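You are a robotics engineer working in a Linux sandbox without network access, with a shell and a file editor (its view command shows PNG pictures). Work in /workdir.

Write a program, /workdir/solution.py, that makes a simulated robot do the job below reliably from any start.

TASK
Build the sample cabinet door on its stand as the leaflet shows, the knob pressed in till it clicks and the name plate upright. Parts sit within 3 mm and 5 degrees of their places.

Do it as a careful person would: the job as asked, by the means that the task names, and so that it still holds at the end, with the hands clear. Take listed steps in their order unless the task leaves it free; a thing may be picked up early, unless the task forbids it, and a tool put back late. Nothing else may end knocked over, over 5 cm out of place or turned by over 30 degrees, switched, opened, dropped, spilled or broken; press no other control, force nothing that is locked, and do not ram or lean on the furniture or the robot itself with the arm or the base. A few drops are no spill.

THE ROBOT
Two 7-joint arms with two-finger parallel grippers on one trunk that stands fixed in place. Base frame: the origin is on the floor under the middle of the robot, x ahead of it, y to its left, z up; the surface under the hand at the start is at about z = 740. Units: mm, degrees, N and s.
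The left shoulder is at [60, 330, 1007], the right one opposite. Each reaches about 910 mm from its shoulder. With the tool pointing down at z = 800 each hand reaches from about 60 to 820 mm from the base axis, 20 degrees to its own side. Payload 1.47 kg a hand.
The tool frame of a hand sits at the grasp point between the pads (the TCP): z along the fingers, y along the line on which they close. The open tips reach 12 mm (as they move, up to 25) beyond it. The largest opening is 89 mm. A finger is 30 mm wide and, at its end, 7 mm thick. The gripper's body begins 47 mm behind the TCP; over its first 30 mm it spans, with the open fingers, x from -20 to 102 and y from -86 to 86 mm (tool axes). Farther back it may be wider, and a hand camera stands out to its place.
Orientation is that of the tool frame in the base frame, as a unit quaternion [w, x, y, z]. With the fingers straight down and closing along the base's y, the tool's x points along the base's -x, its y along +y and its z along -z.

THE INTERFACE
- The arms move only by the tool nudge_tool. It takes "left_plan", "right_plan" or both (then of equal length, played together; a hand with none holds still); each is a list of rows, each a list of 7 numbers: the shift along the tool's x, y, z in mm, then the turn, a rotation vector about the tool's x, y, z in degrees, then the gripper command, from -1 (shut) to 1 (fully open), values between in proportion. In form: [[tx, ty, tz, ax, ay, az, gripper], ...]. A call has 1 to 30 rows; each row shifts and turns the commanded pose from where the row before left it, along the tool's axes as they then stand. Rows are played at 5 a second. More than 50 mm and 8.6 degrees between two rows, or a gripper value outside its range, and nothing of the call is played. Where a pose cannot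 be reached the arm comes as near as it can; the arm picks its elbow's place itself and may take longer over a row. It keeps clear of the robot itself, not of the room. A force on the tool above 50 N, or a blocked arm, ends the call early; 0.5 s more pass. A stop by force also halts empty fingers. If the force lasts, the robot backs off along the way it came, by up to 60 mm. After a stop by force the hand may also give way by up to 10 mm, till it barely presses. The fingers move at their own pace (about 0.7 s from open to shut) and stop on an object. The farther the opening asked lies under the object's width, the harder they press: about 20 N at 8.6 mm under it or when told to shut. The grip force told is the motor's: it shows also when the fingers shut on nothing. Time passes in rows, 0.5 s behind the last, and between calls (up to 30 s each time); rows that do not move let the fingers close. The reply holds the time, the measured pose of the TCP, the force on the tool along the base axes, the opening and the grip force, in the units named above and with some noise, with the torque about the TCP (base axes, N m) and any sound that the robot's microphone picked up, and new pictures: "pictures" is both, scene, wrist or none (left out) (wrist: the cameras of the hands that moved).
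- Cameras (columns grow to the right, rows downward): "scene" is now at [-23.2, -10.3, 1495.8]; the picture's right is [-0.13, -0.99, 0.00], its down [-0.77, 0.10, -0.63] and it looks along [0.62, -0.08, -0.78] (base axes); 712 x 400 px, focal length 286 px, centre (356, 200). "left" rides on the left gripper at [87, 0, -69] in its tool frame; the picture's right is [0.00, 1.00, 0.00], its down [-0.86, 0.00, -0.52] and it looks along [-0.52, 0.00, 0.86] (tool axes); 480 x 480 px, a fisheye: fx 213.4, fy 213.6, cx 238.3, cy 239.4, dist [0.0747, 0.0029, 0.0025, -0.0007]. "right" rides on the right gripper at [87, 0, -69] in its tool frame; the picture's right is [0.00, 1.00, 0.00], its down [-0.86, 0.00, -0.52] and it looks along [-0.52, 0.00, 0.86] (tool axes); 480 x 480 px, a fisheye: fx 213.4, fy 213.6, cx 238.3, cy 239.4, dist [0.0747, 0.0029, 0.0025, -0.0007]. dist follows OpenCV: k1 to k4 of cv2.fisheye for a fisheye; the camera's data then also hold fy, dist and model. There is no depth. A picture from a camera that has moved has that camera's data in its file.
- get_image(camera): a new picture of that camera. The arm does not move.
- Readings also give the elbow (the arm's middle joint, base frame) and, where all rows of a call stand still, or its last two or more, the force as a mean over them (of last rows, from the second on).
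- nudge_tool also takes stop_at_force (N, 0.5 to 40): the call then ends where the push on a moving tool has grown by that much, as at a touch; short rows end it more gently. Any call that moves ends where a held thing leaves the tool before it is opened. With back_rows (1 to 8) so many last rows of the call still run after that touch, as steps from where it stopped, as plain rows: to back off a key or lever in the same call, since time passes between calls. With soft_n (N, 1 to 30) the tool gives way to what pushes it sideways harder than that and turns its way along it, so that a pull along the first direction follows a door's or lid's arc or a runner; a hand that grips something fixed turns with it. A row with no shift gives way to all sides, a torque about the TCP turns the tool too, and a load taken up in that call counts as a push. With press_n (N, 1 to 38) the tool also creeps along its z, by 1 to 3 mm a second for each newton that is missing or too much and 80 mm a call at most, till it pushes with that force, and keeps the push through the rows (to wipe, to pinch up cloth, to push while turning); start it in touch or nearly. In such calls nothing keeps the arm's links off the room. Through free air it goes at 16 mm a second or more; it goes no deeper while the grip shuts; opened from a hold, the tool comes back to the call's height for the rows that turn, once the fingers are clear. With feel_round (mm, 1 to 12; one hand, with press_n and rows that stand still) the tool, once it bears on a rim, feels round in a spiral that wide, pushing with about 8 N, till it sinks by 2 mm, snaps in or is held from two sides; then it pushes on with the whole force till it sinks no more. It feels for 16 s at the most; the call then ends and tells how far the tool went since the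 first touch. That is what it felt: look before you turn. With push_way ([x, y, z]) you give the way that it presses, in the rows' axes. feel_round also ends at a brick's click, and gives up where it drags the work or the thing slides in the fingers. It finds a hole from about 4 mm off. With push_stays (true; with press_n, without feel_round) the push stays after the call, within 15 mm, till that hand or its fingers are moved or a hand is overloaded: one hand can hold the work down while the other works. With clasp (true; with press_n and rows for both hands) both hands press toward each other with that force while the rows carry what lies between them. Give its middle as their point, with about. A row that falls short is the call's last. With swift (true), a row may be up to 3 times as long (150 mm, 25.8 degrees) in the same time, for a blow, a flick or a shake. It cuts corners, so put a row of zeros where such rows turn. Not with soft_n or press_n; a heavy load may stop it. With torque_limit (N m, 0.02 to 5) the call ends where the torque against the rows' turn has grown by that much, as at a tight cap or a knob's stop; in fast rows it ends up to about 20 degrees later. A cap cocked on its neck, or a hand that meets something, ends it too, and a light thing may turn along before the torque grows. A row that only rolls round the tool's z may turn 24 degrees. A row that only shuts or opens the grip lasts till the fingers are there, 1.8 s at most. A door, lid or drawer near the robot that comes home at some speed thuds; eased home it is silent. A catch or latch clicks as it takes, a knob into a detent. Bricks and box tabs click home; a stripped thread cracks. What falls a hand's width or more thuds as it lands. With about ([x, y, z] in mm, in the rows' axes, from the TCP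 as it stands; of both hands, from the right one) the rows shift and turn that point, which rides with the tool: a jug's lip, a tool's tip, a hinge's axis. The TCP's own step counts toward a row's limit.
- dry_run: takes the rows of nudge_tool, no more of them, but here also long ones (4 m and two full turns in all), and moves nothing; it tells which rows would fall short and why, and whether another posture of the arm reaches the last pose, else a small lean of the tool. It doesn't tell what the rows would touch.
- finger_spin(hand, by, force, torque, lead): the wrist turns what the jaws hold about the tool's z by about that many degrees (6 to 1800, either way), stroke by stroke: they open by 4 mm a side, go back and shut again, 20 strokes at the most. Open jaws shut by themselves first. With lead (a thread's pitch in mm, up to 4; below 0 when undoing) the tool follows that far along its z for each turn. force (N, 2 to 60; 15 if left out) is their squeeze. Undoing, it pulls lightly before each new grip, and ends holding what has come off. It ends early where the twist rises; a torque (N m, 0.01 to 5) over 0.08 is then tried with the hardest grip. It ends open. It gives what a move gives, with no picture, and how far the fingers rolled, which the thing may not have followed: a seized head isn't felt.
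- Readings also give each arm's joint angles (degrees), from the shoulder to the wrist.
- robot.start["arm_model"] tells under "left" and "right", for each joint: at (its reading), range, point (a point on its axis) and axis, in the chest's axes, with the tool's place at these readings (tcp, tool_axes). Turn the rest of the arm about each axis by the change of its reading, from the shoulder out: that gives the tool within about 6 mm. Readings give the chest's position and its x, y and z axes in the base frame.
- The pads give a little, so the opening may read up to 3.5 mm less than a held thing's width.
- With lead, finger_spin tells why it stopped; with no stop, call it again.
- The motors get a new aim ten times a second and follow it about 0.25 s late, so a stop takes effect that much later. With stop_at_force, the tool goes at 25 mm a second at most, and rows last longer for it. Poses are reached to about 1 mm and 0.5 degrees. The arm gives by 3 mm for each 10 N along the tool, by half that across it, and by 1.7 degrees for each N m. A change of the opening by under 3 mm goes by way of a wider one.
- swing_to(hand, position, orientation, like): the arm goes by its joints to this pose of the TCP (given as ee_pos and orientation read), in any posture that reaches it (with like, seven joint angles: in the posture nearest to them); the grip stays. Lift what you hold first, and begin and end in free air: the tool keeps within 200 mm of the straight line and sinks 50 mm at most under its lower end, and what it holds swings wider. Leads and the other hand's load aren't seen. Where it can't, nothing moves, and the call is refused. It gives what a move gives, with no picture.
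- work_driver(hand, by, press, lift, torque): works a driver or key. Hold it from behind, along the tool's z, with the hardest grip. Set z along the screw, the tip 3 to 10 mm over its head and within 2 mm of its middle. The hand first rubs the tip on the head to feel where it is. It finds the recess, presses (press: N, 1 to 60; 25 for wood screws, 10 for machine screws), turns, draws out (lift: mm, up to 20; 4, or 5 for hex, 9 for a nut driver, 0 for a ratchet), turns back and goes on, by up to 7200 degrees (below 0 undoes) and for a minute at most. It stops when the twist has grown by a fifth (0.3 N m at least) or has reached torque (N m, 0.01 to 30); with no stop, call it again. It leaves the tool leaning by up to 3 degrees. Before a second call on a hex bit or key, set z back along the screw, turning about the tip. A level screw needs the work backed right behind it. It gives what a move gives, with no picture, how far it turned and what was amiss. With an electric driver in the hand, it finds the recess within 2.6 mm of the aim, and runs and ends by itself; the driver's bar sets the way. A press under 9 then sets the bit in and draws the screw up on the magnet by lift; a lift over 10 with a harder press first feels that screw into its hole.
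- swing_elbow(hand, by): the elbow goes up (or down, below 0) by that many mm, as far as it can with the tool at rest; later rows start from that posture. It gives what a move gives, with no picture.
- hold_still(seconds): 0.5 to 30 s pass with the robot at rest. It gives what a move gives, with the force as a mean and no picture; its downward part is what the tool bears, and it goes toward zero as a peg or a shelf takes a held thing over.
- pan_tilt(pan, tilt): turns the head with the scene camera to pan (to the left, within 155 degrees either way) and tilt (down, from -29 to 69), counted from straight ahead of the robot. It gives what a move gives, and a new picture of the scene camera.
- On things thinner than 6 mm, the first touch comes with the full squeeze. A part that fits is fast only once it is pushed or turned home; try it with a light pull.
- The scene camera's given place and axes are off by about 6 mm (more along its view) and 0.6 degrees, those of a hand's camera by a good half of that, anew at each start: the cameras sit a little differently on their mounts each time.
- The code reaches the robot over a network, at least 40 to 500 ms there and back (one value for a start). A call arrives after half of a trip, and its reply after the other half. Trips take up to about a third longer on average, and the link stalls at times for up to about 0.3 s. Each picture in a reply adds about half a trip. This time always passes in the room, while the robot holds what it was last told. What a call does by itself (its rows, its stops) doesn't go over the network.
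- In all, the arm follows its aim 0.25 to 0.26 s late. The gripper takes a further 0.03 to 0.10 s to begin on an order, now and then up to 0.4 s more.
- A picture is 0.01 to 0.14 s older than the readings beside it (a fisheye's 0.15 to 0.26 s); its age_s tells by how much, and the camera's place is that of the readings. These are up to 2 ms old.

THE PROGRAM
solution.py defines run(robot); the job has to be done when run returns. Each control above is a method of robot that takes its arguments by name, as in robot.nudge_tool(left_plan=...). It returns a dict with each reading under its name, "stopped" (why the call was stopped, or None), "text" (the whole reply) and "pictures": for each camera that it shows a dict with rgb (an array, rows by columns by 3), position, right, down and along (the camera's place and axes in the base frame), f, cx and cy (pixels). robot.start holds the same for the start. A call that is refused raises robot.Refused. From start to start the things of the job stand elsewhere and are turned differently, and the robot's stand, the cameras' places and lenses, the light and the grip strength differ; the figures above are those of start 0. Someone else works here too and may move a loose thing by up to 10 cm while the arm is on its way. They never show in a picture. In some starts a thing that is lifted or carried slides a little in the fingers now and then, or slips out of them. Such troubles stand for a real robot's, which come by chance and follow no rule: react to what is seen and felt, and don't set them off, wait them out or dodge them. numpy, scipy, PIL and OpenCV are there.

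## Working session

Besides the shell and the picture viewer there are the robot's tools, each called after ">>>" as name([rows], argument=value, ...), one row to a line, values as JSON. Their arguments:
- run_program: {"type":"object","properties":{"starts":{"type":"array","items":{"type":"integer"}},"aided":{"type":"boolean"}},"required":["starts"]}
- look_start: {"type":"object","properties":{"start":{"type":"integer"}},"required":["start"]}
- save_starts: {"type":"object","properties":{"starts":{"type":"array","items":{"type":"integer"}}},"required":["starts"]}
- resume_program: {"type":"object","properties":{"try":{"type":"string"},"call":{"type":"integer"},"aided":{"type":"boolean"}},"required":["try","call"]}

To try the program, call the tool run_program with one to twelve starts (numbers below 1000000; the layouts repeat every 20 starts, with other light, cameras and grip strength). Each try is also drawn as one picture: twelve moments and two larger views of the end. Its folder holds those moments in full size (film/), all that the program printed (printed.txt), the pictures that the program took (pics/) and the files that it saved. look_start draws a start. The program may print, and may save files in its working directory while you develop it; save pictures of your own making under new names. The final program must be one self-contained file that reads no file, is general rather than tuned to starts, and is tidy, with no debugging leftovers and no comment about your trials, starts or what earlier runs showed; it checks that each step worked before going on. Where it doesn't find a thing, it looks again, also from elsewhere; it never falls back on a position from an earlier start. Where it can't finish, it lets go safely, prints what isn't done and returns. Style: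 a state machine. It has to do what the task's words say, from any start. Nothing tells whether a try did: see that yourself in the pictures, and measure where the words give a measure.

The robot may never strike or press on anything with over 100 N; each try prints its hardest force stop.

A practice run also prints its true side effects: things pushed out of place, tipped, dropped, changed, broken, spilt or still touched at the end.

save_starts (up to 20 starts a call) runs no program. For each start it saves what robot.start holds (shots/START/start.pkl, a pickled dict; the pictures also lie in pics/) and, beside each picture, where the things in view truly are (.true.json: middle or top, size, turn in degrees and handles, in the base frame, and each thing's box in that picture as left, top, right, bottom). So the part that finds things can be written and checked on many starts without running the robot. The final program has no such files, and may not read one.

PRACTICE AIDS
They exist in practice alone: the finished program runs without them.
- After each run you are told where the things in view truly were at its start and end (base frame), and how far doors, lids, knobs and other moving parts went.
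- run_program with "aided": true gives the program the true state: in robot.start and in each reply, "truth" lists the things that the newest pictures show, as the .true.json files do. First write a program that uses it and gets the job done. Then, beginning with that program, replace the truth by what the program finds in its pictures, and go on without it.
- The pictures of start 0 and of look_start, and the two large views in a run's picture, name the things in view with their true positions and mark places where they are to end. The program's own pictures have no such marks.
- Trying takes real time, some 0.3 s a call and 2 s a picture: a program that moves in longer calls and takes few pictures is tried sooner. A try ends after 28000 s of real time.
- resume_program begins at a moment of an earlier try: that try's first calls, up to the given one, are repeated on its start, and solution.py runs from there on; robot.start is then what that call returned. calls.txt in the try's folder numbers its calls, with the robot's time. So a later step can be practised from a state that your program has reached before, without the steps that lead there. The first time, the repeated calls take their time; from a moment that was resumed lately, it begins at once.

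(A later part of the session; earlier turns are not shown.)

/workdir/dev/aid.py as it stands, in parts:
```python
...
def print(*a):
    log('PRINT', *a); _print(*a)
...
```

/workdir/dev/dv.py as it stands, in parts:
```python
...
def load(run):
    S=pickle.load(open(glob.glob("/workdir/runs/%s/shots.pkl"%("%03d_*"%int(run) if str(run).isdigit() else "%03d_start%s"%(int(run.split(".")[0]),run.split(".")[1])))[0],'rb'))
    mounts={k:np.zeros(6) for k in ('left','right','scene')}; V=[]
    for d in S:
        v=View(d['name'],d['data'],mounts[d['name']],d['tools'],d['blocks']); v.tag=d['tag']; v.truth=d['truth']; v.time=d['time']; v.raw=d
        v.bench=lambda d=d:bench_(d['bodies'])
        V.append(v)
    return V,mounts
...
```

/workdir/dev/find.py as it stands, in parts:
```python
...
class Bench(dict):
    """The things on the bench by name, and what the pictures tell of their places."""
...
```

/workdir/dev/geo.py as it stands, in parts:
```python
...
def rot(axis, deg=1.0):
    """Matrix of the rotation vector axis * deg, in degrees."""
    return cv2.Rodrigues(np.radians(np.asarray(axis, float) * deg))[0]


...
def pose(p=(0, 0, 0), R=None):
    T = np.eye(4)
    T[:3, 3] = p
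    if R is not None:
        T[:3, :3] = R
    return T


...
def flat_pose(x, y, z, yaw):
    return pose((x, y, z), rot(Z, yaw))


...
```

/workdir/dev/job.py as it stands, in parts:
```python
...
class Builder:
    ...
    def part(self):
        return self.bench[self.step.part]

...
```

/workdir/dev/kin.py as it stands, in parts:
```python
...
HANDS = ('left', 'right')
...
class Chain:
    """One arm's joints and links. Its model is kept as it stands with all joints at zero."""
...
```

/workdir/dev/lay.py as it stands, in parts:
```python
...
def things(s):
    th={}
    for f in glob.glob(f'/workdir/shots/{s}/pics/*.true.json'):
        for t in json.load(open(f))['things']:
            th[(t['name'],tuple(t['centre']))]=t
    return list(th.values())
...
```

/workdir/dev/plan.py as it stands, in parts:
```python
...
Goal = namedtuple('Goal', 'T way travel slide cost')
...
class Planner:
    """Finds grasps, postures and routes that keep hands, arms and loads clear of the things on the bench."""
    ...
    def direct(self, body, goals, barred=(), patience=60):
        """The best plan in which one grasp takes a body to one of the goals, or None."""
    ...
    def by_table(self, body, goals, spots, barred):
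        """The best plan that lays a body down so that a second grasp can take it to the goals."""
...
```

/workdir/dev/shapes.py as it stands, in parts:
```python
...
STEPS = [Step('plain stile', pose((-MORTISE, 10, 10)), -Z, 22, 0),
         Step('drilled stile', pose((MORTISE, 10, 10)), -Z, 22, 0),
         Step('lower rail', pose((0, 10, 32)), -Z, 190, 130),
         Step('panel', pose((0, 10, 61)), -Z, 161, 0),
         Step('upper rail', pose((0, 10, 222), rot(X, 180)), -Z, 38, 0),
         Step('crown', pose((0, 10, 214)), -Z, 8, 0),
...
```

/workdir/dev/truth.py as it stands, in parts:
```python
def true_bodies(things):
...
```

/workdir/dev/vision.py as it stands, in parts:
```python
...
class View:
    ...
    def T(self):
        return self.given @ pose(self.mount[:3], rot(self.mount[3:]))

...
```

```bash
cd /workdir/dev; cat rig.py aid.py dv.py mk.sh st.sh lg.sh
```

```text
# ---------------------------------------------------------------- the robot

class Trouble(Exception):
    """A step did not go as planned."""


class Rig:
    """The robot's controls, its latest readings, and how its cameras sit on their mounts."""

    def __init__(self, robot):
        self.robot, self.now = robot, robot.start
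        chest = pose(self.now['chest position'], np.array(self.now['chest axes']).T)
        self.chains = {h: Chain(self.now['arm_model'][h], chest) for h in HANDS}
        self.orders = {h: 1.0 for h in HANDS}
        self.loads, self.sounds = {}, ''
        self.aims = {h: self.tool(h) for h in HANDS}
        self.mounts = {name: np.zeros(6) for name in (*HANDS, 'scene')}

    def call(self, control, **arguments):
        try:
            self.now = getattr(self.robot, control)(**arguments)
        except self.robot.Refused as refusal:
            raise Trouble(f'{control} was refused: {refusal}')
        self.sounds += str(self.now.get('heard') or '')
        for hand, width in list(self.loads.items()):
            if self.opening(hand) < max(1.5, width - 6):
                del self.loads[hand]
                self.aims[hand] = self.tool(hand)
                raise Trouble(f'the {hand} hand lost its load')
        return self.now

    def tool(self, hand):
        w, x, y, z = self.now[f'{hand}_orientation']
        return pose(self.now[f'{hand}_ee_pos'], Rotation.from_quat([x, y, z, w]).as_matrix())

    def joints(self, hand):
        return vec(*self.now[f'{hand}_joint angles'])

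    def opening(self, hand):
        return float(np.clip(self.now[f'{hand}_opening'], 0, WIDEST))

    def arm(self, hand):
        """The solids of one arm and its hand as they stand."""
        links = self.chains[hand].forward(self.joints(hand))[1][0]
        return np.vstack([solids(self.tool(hand), hand_boxes(self.opening(hand)))[0], links])

    def play(self, hand, steps, **options):
        rows = [[*map(float, step), self.orders[hand]] for step in steps]
        return self.call('nudge_tool', **{f'{hand}_plan': rows}, **options)

    def line(self, hand, T, step=20.0, **options):
        """Moves the tool straight from its last aim to T. False if a force stopped it."""
        start = self.aims[hand]
        distance, angle = gap(start, T)
        n = int(max(distance / step, angle / 6)) + 1
        way = [blend(start, T, t) for t in np.linspace(0, 1, n + 1)]
        steps = [np.r_[D[:3, 3], rotvec(D[:3, :3])] for D in (inv(a) @ b for a, b in zip(way, way[1:]))]
        stopped = any(self.play(hand, steps[k:k + 30], **options)['stopped'] for k in range(0, n, 30))
        self.aims[hand] = self.tool(hand) if stopped else T
        return not stopped

    def shift(self, hand, d, step=20.0, **options):
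        return self.line(hand, shifted(self.aims[hand], d), step, **options)

    def settle(self, hand, T, within=0.5):
        """Moves to T through free air, and corrects the aim till the tool reads as there."""
        self.line(hand, T)
        for _ in range(3):
            distance, angle = gap(self.tool(hand), T)
            if distance < within and angle < 0.25:
                break
            self.aims[hand] = blend(T, self.tool(hand), 0.8)
            self.line(hand, T)

    def swing(self, hand, T, q):
        x, y, z, w = Rotation.from_matrix(T[:3, :3]).as_quat()
        stopped = self.call('swing_to', hand=hand, position=T[:3, 3].tolist(), orientation=[w, x, y, z], like=q.tolist())['stopped']
        self.aims[hand] = self.tool(hand) if stopped else T
        if stopped:
            raise Trouble(f'the {hand} arm was stopped on its way')

    def grip(self, hand, opening):
        self.loads.pop(hand, None)
        self.orders[hand] = float(np.clip(2 * opening / WIDEST - 1, -1, 1))
        self.play(hand, [np.zeros(6)])

    def press(self, hand, way, force, rows=5, **options):
        """Creeps along way till the tool pushes with this force."""
        way = self.tool(hand)[:3, :3].T @ way
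        self.play(hand, np.zeros((rows, 6)), press_n=force, push_way=way.tolist(), **options)
        self.aims[hand] = self.tool(hand)

    def look(self, camera):
        self.call('hold_still', seconds=0.5)
        return self.view(camera, self.robot.get_image(camera=camera)['pictures'][camera])

    def view(self, camera, data):
        blocks = [solids(self.tool(h), finger_boxes(self.opening(h)))[0] if h == camera else self.arm(h) for h in HANDS]
        return View(camera, data, self.mounts[camera], {h: self.tool(h) for h in HANDS}, np.vstack(blocks))




import pickle, traceback
np.set_printoptions(precision=2, suppress=True, linewidth=200)
SHOTS = []; LOG = open('log.txt', 'w'); _print = print
def log(*a):
    _print(*[np.round(x, 1 if isinstance(x, np.ndarray) else 2) if isinstance(x, (np.ndarray, float)) else x for x in a], file=LOG, flush=True)
def print(*a):
    log('PRINT', *a); _print(*a)
_call = Rig.call; _view = Rig.view; N = [0]
def call(self, control, **kw):
    try: return _call(self, control, **kw)
    finally:
        r = self.now
        ex = {k: v for k, v in r.items() if not k.startswith(('left_', 'right_', 'chest', 'head', 'stopped in')) and k not in ('text', 'time', 'truth', 'pictures') and v and 'allow' not in k}
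        if 'as much as was asked' in str(ex.get('stopped')): del ex['stopped']
        if ex: log('   !', control, r['time'], {k[-30:]: (v[-110:] if isinstance(v, str) else v) for k, v in ex.items()})
def look(self, camera):
    self.call('hold_still', seconds=0.5)
    g = self.robot.get_image(camera=camera); self.truth = g.get('truth')
    return self.view(camera, g['pictures'][camera])
def view(self, camera, data):
    v = _view(self, camera, data); tr = getattr(self, 'truth', None) or self.now.get('truth') or []; self.truth = None
    if isinstance(tr, dict): tr = tr['things']
    B = BUILDER[0].bench; names = {id(b): k for k, b in B.items()}
    SHOTS.append(dict(tag='/'.join(f.name for f in traceback.extract_stack()[-5:-1] if f.name not in ('look', 'run')), name=camera, data=data, tools=v.tools, blocks=v.blocks, truth=tr, time=self.now['time'],
                      joints={h: self.joints(h) for h in HANDS}, opening={h: self.opening(h) for h in HANDS}, model=self.robot.start.get('arm_model'),
                      mount=v.mount.copy(), bodies={k: (b.T, b.hand, b.base and names[id(b.base)], b.seat) for k, b in B.items()}))
    log('     #%d' % (len(SHOTS) - 1), camera, self.now['time'])
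    return v
Rig.call, Rig.look, Rig.view = call, look, view
BUILDER = []
def run(robot):
    b = Builder(robot); BUILDER.append(b)
    try: experiment(b) if 'experiment' in globals() else b.run()
    finally: pickle.dump(SHOTS, open('shots.pkl', 'wb'))
import sys,glob,pickle,os,time
sys.path.insert(0,'/workdir/dev')
for _f in [f for f in ('head','geo','shapes','kin','plan','vision','find','rig','job') if os.path.exists('/workdir/dev/%s.py'%f)]:
    exec(compile(open('/workdir/dev/%s.py'%_f).read(),_f+'.py','exec'))
exec(open('/workdir/dev/truth.py').read())
from view import save,grid,ticks,gam
np.set_printoptions(precision=2,suppress=True,linewidth=160)
def qR(q): return Rotation.from_quat([*q[1:],q[0]]).as_matrix()
def rect(v,o,u,w_,W,H,s,g=0.6):
    U,Vv=np.meshgrid((np.arange(int(W*s))+.5)/s-W/2,(np.arange(int(H*s))+.5)/s-H/2)
    P=np.array(o,float)+U[...,None]*np.array(u,float)+Vv[...,None]*np.array(w_,float)
    m=v.project(P).astype(np.float32)
    return ticks(gam(np.clip(cv2.remap(v.image,m,None,cv2.INTER_CUBIC),0,255),g),W,H,s,5 if W<=100 else 10)
def overlay(v,bodies,s=2,crop=None,g=0.7,others=()):
    im=gam(np.clip(cv2.resize(v.image,None,fx=s,fy=s,interpolation=cv2.INTER_CUBIC),0,255),g); allp=[]
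    for b in bodies:
        P=apply(b.placed(v.tools),b.shape.points); ok=v.visible(P,list(bodies)+list(others))
        uv=(v.project(P[ok])+0.5)*s-0.5; allp.append(uv)
        for p in uv: cv2.circle(im,(int(round(p[0]*16)),int(round(p[1]*16))),12,(255,0,0),-1,cv2.LINE_AA,4)
    if crop:
        c=np.vstack(allp).mean(0).astype(int) if len(np.vstack(allp)) else np.array(im.shape[1::-1])//2
        x0=int(np.clip(c[0]-crop//2,0,im.shape[1]-crop)); y0=int(np.clip(c[1]-crop//2,0,im.shape[0]-crop)); im=im[y0:y0+crop,x0:x0+crop]
    return im
def load(run):
    S=pickle.load(open(glob.glob("/workdir/runs/%s/shots.pkl"%("%03d_*"%int(run) if str(run).isdigit() else "%03d_start%s"%(int(run.split(".")[0]),run.split(".")[1])))[0],'rb'))
    mounts={k:np.zeros(6) for k in ('left','right','scene')}; V=[]
    for d in S:
        v=View(d['name'],d['data'],mounts[d['name']],d['tools'],d['blocks']); v.tag=d['tag']; v.truth=d['truth']; v.time=d['time']; v.raw=d
        v.bench=lambda d=d:bench_(d['bodies'])
        V.append(v)
    return V,mounts
def settled(V,mounts):
    for v in V: mounts[v.name][:]=v.raw['mount']
def bench_(d):
    B=Bench()
    for k,(T,hand,base,seat) in d.items():
        if k in B: B[k].T,B[k].hand,B[k].base,B[k].seat=T,hand,base and B[base],seat
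    return B
def truth_of(V):
    T={}
    for v in V:
        for t in v.truth: T[t['name'],t['tilt']>90 and 'rail' in t['name']]=t
    return true_bodies(T.values())
def err(b,t):
    if b.T is None: return 'NONE'
    return '%.1f/%.0f'%(norm(b.middle-t.middle),min(gap(b.T@u,t.T)[1] for u in b.shape.turns))
cd /workdir/dev; cat head.py geo.py shapes.py kin.py plan.py vision.py $(ls find.py 2>/dev/null) rig.py job.py > ../solution.py
[ "$1" = final ] || cat aid.py $@ >> ../solution.py
python3 -m py_compile ../solution.py
for d in /workdir/runs/$1_*; do echo -n "$(basename $d): "; awk '/^==/{if(p)printf "%s:%d%s ",p,n,s; p=$2; n=0; s=""} /aligned/{n++} /SLID/{s=s"s"} /PRINT/&&!/built/{s=s"!"} END{printf "%s:%d%s\n",p,n,s}' $d/log.txt; done
# lg.sh RUNDIR 'from regex' 'to regex' [max]
awk -v a="$2" -v b="$3" '$0~a{on=1} on&&b!=""&&$0~b{exit} on' /workdir/runs/$1/log.txt | sed 's/^ *#\([0-9]*\) .*/#\1/; s/  */ /g; s/\[ /[/g' | tr '\n' '|' | cut -c1-${4:-3000}; echo
```

```bash
cd /workdir/dev; cat job.py
```

```text
# ---------------------------------------------------------------- the job

SIDE = {'left': 1, 'right': -1}
OTHER = {'left': 'right', 'right': 'left'}
TRIES = 4
# Offsets (mm) at which a part is tried on its joint, one after the other.
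PROBES = [(0, 0), (0, 0)] + [(r * np.cos(a), r * np.sin(a)) for r, n in ((1, 6), (2, 10)) for a in np.arange(n) * 2 * np.pi / n]


def log(*a):
    print(*[np.round(x, 1 if isinstance(x, np.ndarray) else 2) if isinstance(x, (np.ndarray, float)) else x for x in a])


class Builder:
    """The state machine. Each state is a method that returns the next state."""

    def __init__(self, robot):
        self.rig, self.bench = Rig(robot), Bench()
        self.planner = Planner(self.rig.chains, self.bench)
        self.stand = self.bench['stand']
        self.todo = list(STEPS)
        self.hand, self.grasp, self.pick, self.delivery, self.seat = HANDS[0], None, None, None, None
        self.doubts, self.barred, self.spots = {'knob'}, [], []
        self.troubles, self.surveys, self.retreat = 0, 0, None

    def run(self):
        state = self.survey
        while state:
            try:
                state = state()
            except Trouble as trouble:
                print(f'{self.step.part if self.todo else "end"}: {trouble}')
                self.troubles += 1
                state = self.recover if self.troubles < TRIES else self.give_up if self.troubles < TRIES + 3 else None
        print('Not done: ' + ', '.join(step.part for step in self.todo) if self.todo else 'The door is built.')

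    @property
    def step(self):
        return self.todo[0]

    @property
    def part(self):
        return self.bench[self.step.part]

    @property
    def way(self):
        return self.stand.T[:3, :3] @ self.step.way

    # ---- moving and looking

    def travel(self, hand, stretch):
        """Takes a hand along a free route to the start of a stretch. False if there is none."""
        rig, chain = self.rig, self.rig.chains[hand]
        load = next((b for b in self.bench.values() if b.hand == hand), None)
        obstacles = np.vstack([self.planner.obstacles(), grown(rig.arm(OTHER[hand]), 10)])
        path = self.planner.route(hand, rig.joints(hand), stretch.q, hand_boxes(rig.opening(hand)), load, obstacles)
        if path is None:
            return False
        self.retreat = None
        stops = [q for a, b in zip(path, path[1:]) for q in np.linspace(a, b, int(np.abs(a - b)[:6].max() / 45) + 2)[1:]]
        for q, T in zip(stops, [*chain.forward(stops)[0][:-1], stretch.T]):
            rig.swing(hand, T, q)
        return True

    def go(self, hand, T):
        """Takes a hand to T if that is free and in reach."""
        obstacles = np.vstack([self.planner.obstacles(), self.rig.arm(OTHER[hand])])
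        free = clearance(solids(T, hand_boxes(self.rig.opening(hand))), obstacles)[0] > 25
        stretch = free and self.planner.stretch(hand, [T], obstacles, self.rig.joints(hand))
        return bool(stretch) and self.travel(hand, stretch)

    def park(self, hand):
        T = downward((230, 430 * SIDE[hand], 1100), 60 * SIDE[hand])
        if gap(self.rig.tool(hand), T)[0] > 20 and not self.go(hand, T):
            raise Trouble(f'the {hand} hand finds no way to its rest')

    def overview(self):
        """Pictures of the whole bench from the head and from above; each time from other places."""
        rig, shift = self.rig, ((0, 0), (40, -130), (40, 130))[self.surveys % 3]
        for hand in HANDS:
            self.park(hand)
        rig.call('pan_tilt', pan=shift[1] / 10 - 6, tilt=54)
        views = [rig.view('scene', rig.now['pictures']['scene'])]
        for hand in set(HANDS) - set(rig.loads):
            rig.grip(hand, WIDEST)
            for x, y, yaw, lean in ((400, 220, 0, 0), (500, 20, 90, -10), (480, 200, 190, -10)):
                if self.go(hand, downward((x + shift[0], SIDE[hand] * y + shift[1] - 70, 1050), SIDE[hand] * yaw, lean)):
                    views.append(rig.look(hand))
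            self.park(hand)
        return views

    def close_ups(self, hand, point, count):
        """Pictures of a point from one hand, turned differently for each and as near as there is room."""
        views = []
        self.park(OTHER[hand])
        self.rig.grip(hand, WIDEST)
        for yaw in (10, 100, 190, 280):
            for height in (110, 150, 200, 280):
                T = downward(point + height * Z, SIDE[hand] * yaw)
                if len(views) < count and self.go(hand, shifted(T, -30 * T[:3, 0])):
                    views.append(self.rig.look(hand))
                    break
        return views

    def fence(self):
        """Keeps the hands off whatever may stand to the left and right of the kit."""
        ys = np.concatenate([apply(b.T, b.shape.corners)[:, 1] for b in self.bench.known(self.bench['leaflet']) if not b.hand])
        self.planner.unknown = [box(200, 1100, *span, TABLE, TABLE + 105) for span in ((ys.max() + 60, 1200), (-1200, ys.min() - 60))]

    def sight(self):
        """Looks how the part lies in the hand, from that hand and from the head. Returns the hand's picture."""
        view = self.rig.look(self.hand)
        if self.bench.in_hand(self.part, self.anchor, [view, self.rig.look('scene')]):
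            self.anchor = self.part.T
        return view

    def home(self, short=0.0):
        """The tool's pose when the part is so far short of its seat."""
        return shifted(self.stand.T @ self.seat @ inv(self.part.T), -short * self.way)

    def short(self):
        """How far the part is short of its seat."""
        return (self.home()[:3, 3] - self.rig.tool(self.hand)[:3, 3]) @ self.way

    def goals(self):
        step = self.step
        return [Goal(self.stand.T @ step.seat @ turn, self.way, step.travel, step.slide, 0) for turn in self.part.shape.turns]

    # ---- states: finding

    def survey(self):
        """Looks over the bench for all that is not known yet."""
        bench, mounts, first = self.bench, list(self.rig.mounts.values()), not self.spots
        self.planner.unknown = [box(150, 1100, -900, 900, TABLE, TABLE + 250)]
        views = self.overview()
        self.surveys += 1
        for name in ('stand', 'stile holder', 'panel holder', 'leaflet'):
            if bench[name].T is None and bench.find(bench[name], views) and first:
                bench.calibrate(views, mounts)
        if any(bench[name].T is None for name in ('stand', 'stile holder', 'panel holder')):
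            raise Trouble('the stand or a holder is not to be seen')
        self.fence()
        if first:
            for hand in HANDS:
                views += self.close_ups(hand, (self.stand.middle + vec(300, -70, 800)) / 2, 3)
            bench.calibrate(views, mounts)
        for name, body in bench.items():
            if body.T is None and name != 'leaflet' and bench.find(body, views, self.surveys > 1):
                self.spots += [body.middle] if first else []
                self.doubts |= set() if first else {name}
        if first:
            bench.calibrate(views, mounts)
        self.fence()
        log('survey', *[b.T is not None for b in bench.values()], *mounts)
        return self.choose

    def choose(self):
        """Turns to the next part; of the two rails it takes the one that lies the right way up."""
        if not self.todo:
            return self.finish
        bench, (lower, upper) = self.bench, (self.bench['lower rail'], self.bench['upper rail'])
        if not lower.base and lower.T is not None and upper.T is not None and lower.T[2, 2] < upper.T[2, 2] - 0.5:
            bench['lower rail'], bench['upper rail'] = upper, lower
        if self.part.T is None or self.stand.T is None:
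            raise Trouble('the part is not to be seen')
        return self.examine if self.step.part in self.doubts and not self.part.base else self.prepare

    def examine(self):
        """Looks closely how a loose part lies."""
        part, views = self.part, []
        for hand in sorted(HANDS, key=lambda h: -SIDE[h] * part.middle[1]):
            views = views or self.close_ups(hand, part.middle, 2)
        if views and not self.bench.find(part, views, True):
            part.T = None
        self.doubts.discard(self.step.part)
        return self.choose

    # ---- states: fetching

    def prepare(self):
        """Plans the grasp; if no one grasp serves, the part is first laid down another way."""
        planner, part, fences = self.planner, self.part, self.planner.unknown
        for planner.unknown in (fences, []):
            plan = planner.direct(part, self.goals(), self.barred)
            if not plan or plan.cost > 16:
                detour = planner.by_table(part, self.goals(), self.spots, self.barred)
                plan = detour if detour and (not plan or detour.cost < plan.cost) else plan
            if plan:
                _, self.grasp, self.pick, self.delivery = plan
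                self.hand = self.grasp.hand
                log('==', self.step.part, self.hand, self.grasp.width, plan.cost, 'lean', np.degrees(np.arccos(-0.99999 * vec((part.T @ self.grasp.G)[2, 2], (self.delivery.goal.T @ self.grasp.G)[2, 2]))), self.delivery.short, self.delivery.goal.travel, 't', self.rig.now['time'])
                return self.reach
        self.doubts.add(self.step.part)
        raise Trouble('no grasp serves')

    def check_part(self, within):
        """Looks at the part. True if it is within so many mm and degrees of where it was."""
        part, before = self.part, self.part.T
        view = self.rig.look(self.hand)
        if not self.bench.follow(part, [view]):
            log('  unseen', self.bench.last.support, self.bench.last.seen)
            raise Trouble('the part is not where it was')
        if part.base:
            fit([(part, [view], moves(part.T, (1, 1, 0), (0.5, 0.5, 1)))], self.bench.known(), (4, 2))
        distance, angle = gap(before @ self.grasp.G, part.T @ self.grasp.G)
        log('  seen', distance, angle, self.bench.last.support, self.bench.last.seen)
        return max(distance, angle) < within

    def reach(self):
        """Brings the open hand before the part."""
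        self.park(OTHER[self.hand])
        self.rig.grip(self.hand, self.pick.opening)
        if not self.travel(self.hand, self.pick.stretch):
            self.barred.append(self.grasp)
            raise Trouble('no free route to the part')
        return self.take if self.check_part(6) else self.prepare

    def take(self):
        """Goes round the part with the fingers, and shuts them once it is seen between them."""
        rig, hand, part, grasp = self.rig, self.hand, self.part, self.grasp
        T = part.T @ grasp.G
        self.retreat = shifted(T, -BACK_OFF * T[:3, 2])
        rig.line(hand, self.retreat)
        if not rig.line(hand, T, 5, stop_at_force=5):
            self.barred.append(grasp)
            raise Trouble('the fingers met something')
        if not self.check_part(4):
            raise Trouble('the part is not between the fingers')
        rig.settle(hand, part.T @ grasp.G, 0.9)
        offset = (inv(rig.tool(hand)) @ part.T - inv(grasp.G))[:3, 3]
        rig.grip(hand, 0)
        if abs(rig.opening(hand) - grasp.width + 1) > 3:
            self.barred.append(grasp)
            raise Trouble('the fingers did not shut on the part')
        log('  grip', rig.opening(hand), rig.now[hand + '_gripper_force'])
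        part.T, part.hand, part.base = shifted(inv(grasp.G), offset * (1, 0, 1)), hand, None
        rig.loads[hand], self.anchor = grasp.width, part.T
        return self.lift

    def lift(self):
        rig, hand = self.rig, self.hand
        self.retreat = shifted(rig.aims[hand], LIFT * Z)
        if not rig.line(hand, self.retreat, 5, stop_at_force=15):
            raise Trouble('the part does not come up')
        self.sight()
        return self.carry

    def reroute(self):
        """Plans anew for the part as it is held: to its seat, or else down onto the table."""
        part, near = self.part, self.rig.joints(self.hand)
        self.grasp = self.grasp._replace(G=inv(part.T))
        for goals in (self.goals(), self.planner.lay_goals(part, self.spots, [0] * len(part.shape.rests))):
            found = [d for d in (self.planner.place(part, self.grasp, near, goal) for goal in goals) if d]
            if found:
                self.delivery = min(found, key=lambda d: d.cost)
                return self.carry
        raise Trouble('no place in reach for the part')

    def carry(self):
        goal = self.delivery.goal
        self.park(OTHER[self.hand])
        if not self.travel(self.hand, self.delivery.stretch):
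            raise Trouble('no free route with the part')
        self.seat = inv(self.stand.T) @ goal.T
        return self.align if goal.travel else self.lay

    def lay(self):
        """Lowers the part onto the table and lets go."""
        rig, hand, part, goal = self.rig, self.hand, self.part, self.delivery.goal
        self.sight()
        self.retreat = rig.aims[hand]
        rig.line(hand, shifted(goal.T @ inv(part.T), 12 * Z))
        rig.shift(hand, (self.delivery.short - 13) * Z, 1.5, stop_at_force=3)
        self.let_go(goal.T, BACK_OFF)
        self.doubts.add(self.step.part)
        self.barred = []
        return self.choose

    def let_go(self, T, distance):
        """Opens the hand on the part, which stays at T, and draws back."""
        rig, hand = self.rig, self.hand
        self.part.T, self.part.hand = T, None
        self.retreat = shifted(rig.aims[hand], -distance * rig.aims[hand][:3, 2])
        rig.grip(hand, slack(self.grasp.width))
        rig.line(hand, self.retreat, 10)

    # ---- states: joining

    def check_door(self, views):
        """Brings the stand's place up to date. True if it is about where it was."""
        before = self.stand.T
        if not self.bench.follow(self.stand, views):
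            log('  door unseen', self.bench.last.support, self.bench.last.seen)
            self.bench.put(self.stand, None)
            raise Trouble('the stand is not where it was')
        log('  door', (inv(before) @ self.stand.T)[:2, 3], yaw_of(inv(before) @ self.stand.T), self.bench.last.support, self.bench.last.seen)
        return max(gap(before, self.stand.T)) < 6

    def align(self):
        """Looks at the part and its joint; a wide part that hides the joint is first held aside."""
        rig, hand = self.rig, self.hand
        self.retreat = rig.aims[hand]
        views = [self.sight()]
        if self.part.shape is CROWN:
            across = self.stand.T[:3, 1]
            rig.shift(hand, -100 * across * np.sign(across @ self.stand.middle))
            views.append(rig.look(hand))
            rig.line(hand, self.retreat)
        if not self.check_door(views):
            return self.reroute
        self.retreat = self.home(self.step.travel + HOVER)
        rig.line(hand, self.retreat)
        if not rig.line(hand, self.home(self.step.travel + 6), 5, stop_at_force=4):
            raise Trouble('the part met something before its joint')
        if not self.check_door([self.sight()] + views[1:]):
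            raise Trouble('the stand has moved')
        return self.click if self.part.shape is KNOB else self.enter

    def probes(self):
        """Sets the part just before its joint, each time a little elsewhere, with a new look now and then."""
        rig, hand, step = self.rig, self.hand, self.step
        for k, (u, v) in enumerate(PROBES):
            if k:
                rig.shift(hand, -self.way * (step.travel + 3 - self.short()))
            if k % 6 == 1:
                self.sight()
            rig.settle(hand, shifted(self.home(step.travel + 3), self.stand.T[:3, :3] @ (u * X + v * np.cross(X, step.way))))
            self.rel('aligned')
            yield
        raise Trouble('the part does not go in')

    def rel(self, tag):
        D = inv(self.stand.T) @ self.rig.tool(self.hand) @ self.part.T @ inv(self.seat)
        log('  ', tag, apply(D, self.seat[:3, 3]) - self.seat[:3, 3], self.rig.now[self.hand + '_contact_force'])

    def enter(self):
        """Feels for the joint with light touches."""
        travel = self.step.travel
        for _ in self.probes():
            self.rig.shift(self.hand, self.way * (3 + min(10, travel)), 1.5, stop_at_force=3)
            self.rel('entered')
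            if self.short() < travel - min(5, travel / 2):
                return self.insert

    def insert(self):
        """Slides the part down its joint and presses it home."""
        rig, hand, end = self.rig, self.hand, self.delivery.short
        while self.short() > end + 1:
            before = self.short()
            rig.shift(hand, self.way * min(80, before - end), 4, stop_at_force=6)
            self.rel('on')
            if self.short() > before - 2:
                break
        if not end:
            rig.press(hand, self.way, 12)
            self.rel('pressed')
            rig.shift(hand, -3.5 * self.way)
        if self.short() > end + 3.5:
            raise Trouble('the part sticks in its joint')
        return self.release

    def click(self):
        """Pushes the knob in till it is heard to click, and brings the door back upright."""
        rig, hand = self.rig, self.hand
        for _ in self.probes():
            rig.sounds = ''
            for force in (2.5, 4, 6):
                rig.shift(hand, self.way * (self.short() + 11), 0.8, stop_at_force=force)
                rig.call('hold_still', seconds=0.5)
                self.rel('pushed')
                if 'snap' in rig.sounds or 'click' in rig.sounds:
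                    rig.shift(hand, self.way * self.short(), 2)
                    self.rel('back')
                    return self.release
                if self.short() > 1.8:
                    break

    def release(self):
        depth = self.step.travel - self.delivery.short
        self.let_go(self.stand.T @ self.seat, BACK_OFF + max(0, depth - 60))
        return self.verify

    def verify(self):
        """Looks whether the part sits where it should."""
        bench, part, view = self.bench, self.part, self.rig.look(self.hand)
        door, middle = bench.whole(self.stand), pose(part.shape.middle)
        fit([(door, [view], table_moves(door, 2, 1)), (part, [view], moves(part.T, (2, 2, 2), (1, 1, 1), part.middle))],
            bench.known(*bench.family(self.stand)), (4, 3, 2))
        distance, angle = gap(door.T @ self.seat @ middle, part.T @ middle)
        log('   sits', distance, angle, part.support, part.seen)
        if part.support < 0.4 or distance > 4 or angle > 5:
            raise Trouble('the part does not sit right')
        part.base, part.seat = self.stand, self.seat
        bench.put(self.stand, self.stand.T)
        self.todo.pop(0)
        self.troubles, self.barred = 0, []
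        return self.choose

    # ---- states: trouble and the end

    def back_out(self):
        """Takes the hand out of whatever it is in; an empty hand opens first."""
        rig, hand = self.rig, self.hand
        if self.todo and self.part.hand and hand not in rig.loads:
            self.part.hand, self.part.T = None, None
        if hand not in rig.loads and self.pick:
            rig.grip(hand, self.pick.opening)
        if self.retreat is not None:
            rig.line(hand, self.retreat, 5, stop_at_force=20)
            self.retreat = None

    def recover(self):
        """Goes on from what is known once the hand is clear."""
        near = self.retreat is not None
        self.back_out()
        if not self.todo:
            return self.finish
        part = self.part
        if self.stand.T is None or part.T is None:
            return self.survey
        if part.hand:
            return self.reroute
        views = [self.rig.look(self.hand)] if near else self.close_ups(self.hand, part.middle, 2)
        if not views or not self.bench.follow(part, views):
            self.bench.put(part, None)
            return self.survey
        return self.choose

    def give_up(self):
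        """Puts down what the hand holds and clears the bench."""
        self.back_out()
        if self.todo and self.part.hand:
            part, near = self.part, self.rig.joints(self.hand)
            self.grasp = self.grasp._replace(G=inv(part.T))
            for goal in self.planner.lay_goals(part, self.spots, [0] * len(part.shape.rests)):
                self.delivery = self.planner.place(part, self.grasp, near, goal)
                if self.delivery and self.travel(self.hand, self.delivery.stretch):
                    self.lay()
                    break
        return self.finish

    def finish(self):
        for hand in HANDS:
            self.park(hand)


def run(robot):
    Builder(robot).run()
```

```bash
cd /workdir; ls runs | tail -8; ls runs/020_start12; cat dev/t2.py dev/truth.py dev/lay.py dev/sh.py dev/view.py; sh dev/lg.sh 020_start5 '== name' '' 1500; sh dev/lg.sh 020_start12 '== crown' '' 2500
```

```text
015_start11
016_start11
017_start2
018_start2
019_start3
020_start12
020_start23
020_start5
calls.txt
film
film.png
log.txt
pics
printed.txt
shots.pkl
solution.py
from dv import *
from lay import things
for s in map(int,sys.argv[1:]):
    d=pickle.load(open(f'/workdir/shots/{s}/start.pkl','rb'))
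    chest=pose(d['chest position'],np.array(d['chest axes']).T); chains={h:Chain(d['arm_model'][h],chest) for h in HANDS}
    B=true_bodies(things(s))
    if 'stand' not in B: continue
    S=B['stand'].T
    B.setdefault('leaflet',Body(LEAFLET,flat_pose(max(760,S[0,3]+200),S[1,3]-50,740,-90)@pose((0,-80,0),rot(X,-27))))
    P=Planner(chains,B); out=[]
    for st in STEPS:
        if st.part not in B: out.append(st.part[:5]+' ?'); continue
        b=B[st.part]; t=time.time()
        c,pk,dl=P.direct(b,[(S@st.seat@u,0) for u in b.shape.turns],S[:3,:3]@st.way,st.travel,st.slide)
        if pk is None: out.append('%s NONE(%.0fs)'%(st.part[:5],time.time()-t)); b.T=S@st.seat; continue
        g=dl.grasp; t1=time.time()-t; t=time.time()
        up=P.stretch(g.hand,[shifted(b.T@g.G,LIFT*Z),b.T@g.G,pk.stretch.T],P.obstacles(),pk.stretch.q)
        r=P.route(g.hand,up.q,dl.stretch.q,hand_boxes(g.width),Body(b.shape,inv(g.G),g.hand),P.obstacles(b))
        out.append('%s %s%d %.1f l%d/%d%s r%s(%.0f,%.0fs)'%(st.part[:5],g.hand[0],g.width,c,round(np.degrees(np.arccos(-(b.T@g.G)[2,2]*.99999))),round(np.degrees(np.arccos(-(dl.goal@g.G)[2,2]*.99999))),' s%d'%dl.short if dl.short else '',len(r) if r is not None else 'X',t1,time.time()-t))
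        b.T=dl.goal
    print(s,' | '.join(out),flush=True)
def true_bodies(things):
    B={}; th={}
    for t in things:
        n=t['name']
        if n=='door rail': n='upper rail' if t['tilt']>90 else 'lower rail'
        th[n]=t
    def at(t,shape,tilt=0):
        R=rot(Z,t['yaw'])@rot(X,tilt); return Body(shape,pose(vec(*t['centre'])-R@shape.middle,R))
    for n,k,sh in (('sample stand','stand',STAND),('stile holder','stile holder',STILE_HOLDER),('panel holder','panel holder',PANEL_HOLDER),('plain stile','plain stile',PLAIN),('drilled stile','drilled stile',DRILLED),
                   ('lower rail','lower rail',RAIL),('door panel','panel',PANEL),('crown moulding','crown',CROWN),('name plate','name plate',PLATE)):
        if n in th: B[k]=at(th[n],sh)
    if 'upper rail' in th: B['upper rail']=at(th['upper rail'],RAIL,180)
    if 'square knob' in th: B['knob']=at(th['square knob'],KNOB,th['square knob']['tilt'])
    if 'panel holder' not in B and 'panel' in B: B['panel holder']=Body(PANEL_HOLDER,B['panel'].T@pose((0,-35,-8)))
    if 'panel' not in B and 'panel holder' in B: B['panel']=Body(PANEL,B['panel holder'].T@pose((0,35,8)))
    if 'name plate' not in B and 'panel holder' in B: B['name plate']=Body(PLATE,B['panel holder'].T@pose((0,-40,8)))
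    if 'stile holder' in B:
        B.setdefault('plain stile',Body(PLAIN,B['stile holder'].T@pose((33,58.4,8)))); B.setdefault('drilled stile',Body(DRILLED,B['stile holder'].T@pose((-33,5,8))))
    if 'leaflet' in th:
        t=th['leaflet']; B['leaflet']=Body(LEAFLET,flat_pose(*t['centre'][:2],740,t['yaw'])@pose((0,-80,0),rot(X,-27)))
    return B
import json,glob
import numpy as np
def things(s):
    th={}
    for f in glob.glob(f'/workdir/shots/{s}/pics/*.true.json'):
        for t in json.load(open(f))['things']:
            th[(t['name'],tuple(t['centre']))]=t
    return list(th.values())
if __name__=='__main__':
  for s in range(20):
    o=[]
    for n,k in (('sample stand','S'),('stile holder','SH'),('panel holder','PH'),('door rail','R'),('crown','C'),('knob','K')):
        for t in things(s):
            if n in t['name']: o.append('%s(%d,%d,%d%s)'%(k,t['centre'][0],t['centre'][1],t['yaw'],'' if abs(t['tilt'])<2 else ' t%d'%t['tilt']))
    print(s,' '.join(o))
from dv import *
run=sys.argv[1]; V,m=load(run); ims=[]; crop=int(os.environ.get('CROP',0)); s=float(os.environ.get('S',1))
for a in sys.argv[2:]:
    k,*names=a.split(':'); k=int(k); v=V[k]; settled(V,m); B=V[min(k+1,len(V)-1)].bench()
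    bs=[b for n,b in B.items() if b.T is not None and any(x in n for x in names)]
    im=overlay(v,bs,s,crop or None,others=B.known()) if bs else overlay(v,[],s)
    cv2.putText(im,str(k),(4,16),0,0.5,(255,255,0)); ims.append(im)
save('/workdir/v.png',grid(ims,int(os.environ.get('C',3))))
import numpy as np, pickle, cv2
def project(c,P):
    P=np.asarray(P,float); d=P-c['position']
    x,y,z=d@c['right'],d@c['down'],d@c['along']
    if 'dist' in c:
        r=np.hypot(x,y)+1e-9; th=np.arctan2(r,z); k=c['dist']; t2=th*th
        td=th*(1+t2*(k[0]+t2*(k[1]+t2*(k[2]+t2*k[3]))))
        return np.stack([c['cx']+c['f']*td*x/r,c['cy']+c['fy']*td*y/r],-1)
    return np.stack([c['cx']+c['f']*x/z,c['cy']+c['f']*y/z],-1)
def plane(c,o,u,v,w,h,s):
    U,V=np.meshgrid((np.arange(int(w*s))+.5)/s-w/2,(np.arange(int(h*s))+.5)/s-h/2)
    P=np.array(o,float)+U[...,None]*np.array(u,float)+V[...,None]*np.array(v,float)
    m=project(c,P).astype(np.float32)
    return cv2.remap(c['rgb'],m[...,0],m[...,1],cv2.INTER_CUBIC)
def save(n,im): cv2.imwrite(n,np.ascontiguousarray(im[...,::-1]))
def grid(ims,n):
    h=max(i.shape[0] for i in ims); w=max(i.shape[1] for i in ims)
    out=np.zeros((h*((len(ims)+n-1)//n),w*n,3),np.uint8)
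    for k,i in enumerate(ims): out[(k//n)*h:(k//n)*h+i.shape[0],(k%n)*w:(k%n)*w+i.shape[1]]=i
    return out
def ticks(im,w,h,s,step=10):
    im=im.copy()
    for u in np.arange(-(w//2//step)*step,w/2,step):
        x=int((u+w/2)*s); cv2.line(im,(x,0),(x,8),(255,255,0),1)
        if u%(2*step)==0: cv2.putText(im,str(int(u)),(x-10,20),0,0.35,(255,255,0),1)
    for v in np.arange(-(h//2//step)*step,h/2,step):
        y=int((v+h/2)*s); cv2.line(im,(0,y),(8,y),(255,255,0),1)
        if v%(2*step)==0: cv2.putText(im,str(int(v)),(10,y+4),0,0.35,(255,255,0),1)
    return im
def gam(im,g=0.6): return (255*(im/255.)**g).astype(np.uint8)
== name plate right 70 7.79 lean [15. 15.] 0.0 22 t 677.5|#81| seen 0.32 0.47 0.84 202.81|#82| seen 2.44 0.96 0.58 174.52| grip 70.1 28.0|#83|#84| held [1.3 -0.3 -0.3] [0.3 0.4 0. ] 0.88 92.55 92.55 |PRINT name plate: swing_to was refused: it found no way there; nothing moved|PRINT name plate: swing_to was refused: it found no way there; nothing moved|PRINT name plate: swing_to was refused: it found no way there; nothing moved|PRINT name plate: swing_to was refused: it found no way there; nothing moved|PRINT Not done: name plate|

== crown right 45 2.28 lean [0.3 0.3] 0.0 8 t 517.7|#60| seen 1.03 0.18 0.87 121.2|#61| seen 0.31 0.13 0.69 95.79| grip 44.8 27.8|#62|#63| held [0.5 0.3 0.8] [-0.2 -0.2 -0.1] 0.93 82.19 82.19 |#64|#65| held [0.8 0. 0.5] [0. -0.6 0. ] 0.82 101.58 101.58 |#66| door [0.4 -0.6] 0.13 0.74 406.47|#67|#68| held [0.5 0.4 0.3] [0. -0.6 -0.1] 0.8 89.69 89.69 | door [0. -0.] 0.0 0.74 404.91| aligned [-0. -0.4 11.2] [-0.3, -0.4, -1.0]| entered [0.8 -0.7 -0.1] [-0.2, 0.3, -0.9]| pressed [0.9 -1.7 -1. ] [-0.5, -1.4, 10.8]|#69| sits 3.09 0.33 0.93 121.49|#70|#71|PRINT knob: no grasp serves|#72|#73|#74|#75|#76|#77|survey True True True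 True True True True True True True True True [0.3 1.3 -5.1 0.1 0.1 -0.4] [-1.7 2.2 -4.4 -0.6 0.1 0. ] [2.5 -1.8 11.1 -0.1 0.2 -0.3]|#78|#79|PRINT knob: no grasp serves|#80|#81|#82|#83|#84|#85|#86|survey True True True True True True True True True True True True [0.3 1.3 -5.1 0.1 0.1 -0.4] [-1.7 2.2 -4.4 -0.6 0.1 0. ] [2.5 -1.8 11.1 -0.1 0.2 -0.3]|#87|#88|PRINT knob: no grasp serves|#89|#90|#91|#92|#93|#94|#95|survey True True True True True True True True True True True True [0.3 1.3 -5.1 0.1 0.1 -0.4] [-1.7 2.2 -4.4 -0.6 0.1 0. ] [2.5 -1.8 11.1 -0.1 0.2 -0.3]|#96|#97|PRINT knob: no grasp serves|PRINT Not done: knob, name plate|
```

View /workdir/start0/pics/000_scene.png

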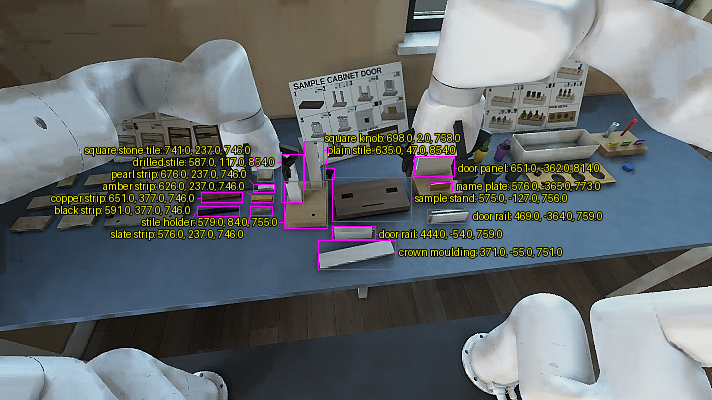

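```bash
cd /workdir/dev; python3 lay.py; cat > t2.py <<'E'
from dv import *
from lay import things
def world(s):
    d=pickle.load(open(f'/workdir/shots/{s}/start.pkl','rb'))
    chest=pose(d['chest position'],np.array(d['chest axes']).T); chains={h:Chain(d['arm_model'][h],chest) for h in HANDS}
    tb=true_bodies(things(s)); B=Bench()
    if 'stand' not in tb: return None
    for k,b in tb.items(): B[k].T=b.T
    S=B['stand'].T
    if B['leaflet'].T is None: B['leaflet'].T=flat_pose(max(760,S[0,3]+200),S[1,3]-50,740,-90)@pose((0,-80,0),rot(X,-27))
    return B,Planner(chains,B)
def lean(T): return round(np.degrees(np.arccos(-T[2,2]*.99999)))
def desc(b,p):
    g=p.grasp; return '%s%d %.1f l%d/%d%s'%(g.hand[0],g.width,p.cost,lean(b.T@g.G),lean(p.delivery.goal.T@g.G),' s%d'%p.delivery.short if p.delivery.short else '')
if __name__=='__main__':
  for s in map(int,sys.argv[1:]):
    w=world(s)
    if not w: print(s,'no stand'); continue
    B,P=w; S=B['stand'].T; out=[]; spots=[B[k].middle for k in ('crown','lower rail','upper rail','knob') if B[k].T is not None]
    for st in STEPS:
        b=B[st.part]; t=time.time()
        if b.T is None: out.append(st.part[:5]+' ?'); b.T=S@st.seat; continue
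        goals=[Goal(S@st.seat@u,S[:3,:3]@st.way,st.travel,st.slide,0) for u in b.shape.turns]; o=st.part[:5]
        for n in range(3):
            p=P.direct(b,goals)
            if p and p.cost<=16: break
            q=P.by_table(b,goals,spots,[])
            if not q or (p and p.cost<q.cost): break
            o+=' via[%s up%.1f]'%(desc(b,q),q.delivery.goal.T[2,2]); b.T=q.delivery.goal.T
        out.append(o+' '+(desc(b,p) if p else 'NONE')+('(%.0fs)'%(time.time()-t) if time.time()-t>8 else ''))
        b.T=S@st.seat
    print(s,' | '.join(out),flush=True)
E
(timeout 560 python3 t2.py 0 1 2 3 4 5 6 7 8 9 > /tmp/a.txt 2>&1 &  timeout 560 python3 t2.py 12 10 11 13 14 15 16 17 18 19 > /tmp/b.txt 2>&1; wait); cat /tmp/a.txt /tmp/b.txt
```

```text
0 S(575,-127,-87) SH(579,84,-94) R(469,-364,89) R(444,-54,-96 t180) C(371,-55,96) K(698,2,64)
1 S(348,147,-98) SH(545,80,-102) PH(545,-296,-108) R(300,-314,0) R(390,-75,-92 t180) C(295,-149,-95) K(512,-92,103)
2 S(498,-82,-91) SH(523,163,-96) R(362,-290,-84) R(351,-45,-75 t180) C(276,-142,-92) K(397,183,136)
3 S(479,-129,-99) SH(546,100,-91) PH(453,-353,-96) R(289,45,103) R(365,-83,-88 t180) C(274,-172,106) K(392,49,-84)
4 S(531,-161,-91) SH(565,58,-85) PH(492,-398,-92) R(420,72,99) R(409,-131,-95 t180) C(336,-300,-89) K(428,-262,-160)
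5 S(525,-122,100) SH(500,120,-90) PH(559,-357,-78) R(333,-301,77) R(367,-105,-93 t180) C(261,-116,-92) K(361,-2,-137)
6 
7 S(541,-93,91) SH(590,141,-100) PH(430,-309,-87) R(379,170,-171) R(423,-33,-87 t180) C(291,-146,-85) K(333,88,120)
8 S(523,-32,-91) SH(513,191,-103) PH(562,-267,-91) R(412,-265,8) R(411,1,-91 t180) C(314,-49,77) K(664,-44,-9)
9 S(539,-229,90) SH(597,6,-98) PH(581,-459,-97) R(433,-436,-85) R(426,-145,-92 t180) C(345,-243,-97) K(656,-182,88)
10 S(469,-124,-94) SH(481,97,-98) R(414,-364,-109) R(364,-96,-96 t180) C(304,-155,-88) K(280,37,-29)
11 S(538,-181,-91) SH(595,30,-89) PH(531,-410,-90) R(419,-10,3) R(418,-116,-89 t180) C(328,-193,-87) K(467,134,37 t73)
12 S(517,-122,97) SH(528,92,-89) PH(544,-354,-98) R(349,-259,-55) R(368,-73,-83 t180) C(251,-55,93) K(687,132,-77 t180)
13 S(473,-120,-89) SH(472,97,-80) PH(418,-340,-90) R(303,-219,87) R(360,-103,-82 t180) C(237,-157,-96) K(611,-155,-146)
14 S(566,-27,-82) SH(597,199,-81) PH(594,-261,-94) R(361,-59,-100) R(417,16,-89 t180) C(283,-109,-89) K(485,180,-169 t73)
15 S(616,-82,175) SH(643,108,-95) PH(562,-325,-116) R(416,-127,-92) R(459,-61,-86 t180) C(347,-184,-82) K(395,55,125)
16 S(552,-166,-92) SH(562,48,-83) PH(571,-399,-100) R(377,-410,120) R(449,-112,-82 t180) C(344,-51,-103) K(665,-154,-108)
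17 S(554,-171,-93) SH(581,51,-100) R(405,-363,-6) R(411,-106,-67 t180) C(313,-63,-101) K(420,78,-47)
18 S(471,-213,-95) SH(498,1,-96) PH(513,-446,-73) R(331,-249,-90) R(369,-208,-90 t180) C(232,-140,92) K(575,-189,-174)
19 S(515,-90,95) SH(397,129,-82) PH(558,-312,-96) R(399,-330,122) R(371,-43,-85 t180) C(268,-150,-97) K(460,238,147 t73)
0 plain l19 6.7 l30/30 | drill r19 7.5 l30/30 | lower r19 7.6 l15/15 s91 | panel r6 3.3 l0/0 | upper r19 2.5 l0/0 | crown r45 3.3 l0/0 | knob NONE(12s) | name  r70 4.6 l15/15
1 plain l19 4.3 l0/0 | drill l19 2.3 l0/0 | lower r19 10.0 l15/15 s91 | panel r6 3.7 l15/15 | upper r19 3.8 l15/15 | crown l45 5.8 l0/0 | knob r26 8.9 l60/30 | name  r70 8.1 l15/15
2 plain l19 3.7 l15/15 | drill l19 7.1 l30/30 | lower r19 8.2 l15/15 s91 | panel r6 1.8 l0/0 | upper r19 1.9 l0/0 | crown r45 3.6 l0/0 | knob l26 12.2 l30/60 | name  r70 5.0 l15/15
3 plain l19 5.2 l30/30 | drill r19 7.3 l30/30 | lower r19 8.1 l15/15 s91 | panel r6 1.2 l0/0 | upper r19 1.2 l0/0 | crown r45 3.4 l0/0 | knob r26 11.9 l30/60 | name  r70 5.1 l15/15
4 plain r19 6.6 l30/30 | drill r19 6.6 l30/30 | lower r19 9.6 l15/15 s91(9s) | panel r6 1.6 l0/0 | upper r19 1.6 l0/0 | crown r45 3.6 l0/0 | knob r26 10.0 l30/60(9s) | name  r70 4.7 l15/15
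5 plain r19 6.4 l30/30 | drill l19 4.3 l15/15 | lower r19 8.4 l0/0 s107 | panel r6 1.6 l0/0 | upper r19 1.5 l0/0 | crown r45 3.1 l0/0 | knob l26 14.8 l45/90(8s) | name  r70 7.9 l15/15
6 no stand
7 plain r19 10.1 l30/30 | drill l19 5.2 l0/0 | lower l19 11.1 l15/15 s91 | panel r6 1.9 l0/0 | upper r19 2.1 l0/0 | crown r45 3.2 l0/0 | knob l26 16.4 l60/90(34s) | name  r70 9.9 l15/15
8 plain l19 2.3 l0/0 | drill l19 5.7 l30/30 | lower r19 8.5 l15/15 s91 | panel r6 2.9 l15/15 | upper r19 3.2 l15/15 | crown r45 4.2 l0/0 | knob r26 18.1 l0/90(18s) | name  r70 5.4 l15/15
9 plain r19 7.5 l15/15 | drill r19 8.0 l15/15 | lower r19 9.0 l0/0 s107 | panel r6 4.5 l0/0 | upper r19 3.7 l0/0 | crown r45 4.6 l0/0 | knob via[r26 23.4 l0/0 up1.0] via[r26 18.0 l30/43 s7 up0.3] r26 8.7 l2/15(56s) | name  r70 9.7 l15/15
12 plain r19 6.3 l30/30 | drill l19 5.5 l15/15 | lower r19 7.6 l15/15 s91 | panel r6 1.3 l0/0 | upper r19 1.3 l0/0 | crown r45 2.4 l0/0 | knob NONE(20s) | name  r70 6.8 l15/15
10 plain l19 3.9 l15/15 | drill r19 5.7 l30/30 | lower r19 7.1 l0/0 s107 | panel r6 1.6 l0/0 | upper r19 2.9 l0/0 | crown r45 2.8 l0/0 | knob r26 11.6 l30/60 | name  r70 4.5 l15/15
11 plain r19 6.3 l30/30 | drill r19 6.3 l30/30 | lower r19 9.9 l0/0 s107(9s) | panel r6 1.5 l0/0 | upper r19 1.4 l0/0 | crown r45 2.9 l0/0 | knob r26 9.6 l2/15 | name  r70 4.5 l15/15
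13 plain l19 4.4 l15/15 | drill r19 6.0 l30/30 | lower r19 8.4 l0/0 s107 | panel r6 1.5 l0/0 | upper r19 1.7 l0/0 | crown r45 4.2 l0/0 | knob r26 13.7 l30/60 | name  r70 6.2 l15/15
14 plain l19 4.2 l15/15 | drill l19 6.6 l30/30 | lower r19 8.8 l15/15 s91 | panel r6 3.8 l15/15 | upper r19 3.6 l15/15 | crown r45 6.0 l0/0 | knob NONE(19s) | name  r70 4.8 l15/15
15 plain r19 11.6 l45/45 | drill l38 6.8 l30/30 | lower r19 9.6 l15/15 s91(9s) | panel r6 3.1 l15/15 | upper r19 6.3 l15/15 | crown r45 5.4 l0/0 | knob l26 6.6 l30/60 | name  r70 10.3 l15/15
16 plain r19 6.2 l30/30 | drill r19 6.1 l30/30 | lower r19 7.4 l15/15 s91 | panel r6 1.7 l0/0 | upper r19 2.2 l0/0 | crown r45 2.4 l0/0 | knob NONE(17s) | name  r70 3.9 l15/15
17 plain r19 5.6 l30/30 | drill r19 6.5 l30/30 | lower r19 7.6 l0/0 s107 | panel r6 2.1 l0/0 | upper r19 1.7 l0/0 | crown r45 2.7 l0/0 | knob r26 10.9 l30/60 | name  r70 4.5 l15/15
18 plain r19 5.2 l0/0 | drill r19 4.8 l0/0 | lower r19 14.9 l15/15 s99 | panel r6 3.5 l0/0 | upper r19 4.4 l0/0 | crown r45 4.6 l0/0 | knob r26 20.5 l30/90(22s) | name  r70 6.2 l15/15
19 plain r19 5.0 l15/15 | drill l19 3.5 l15/15 | lower r19 7.3 l15/15 s91 | panel r6 1.5 l0/0 | upper r19 1.5 l0/0 | crown r45 3.4 l0/0 | knob l26 11.0 l2/15 | name  r70 7.3 l15/15
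```

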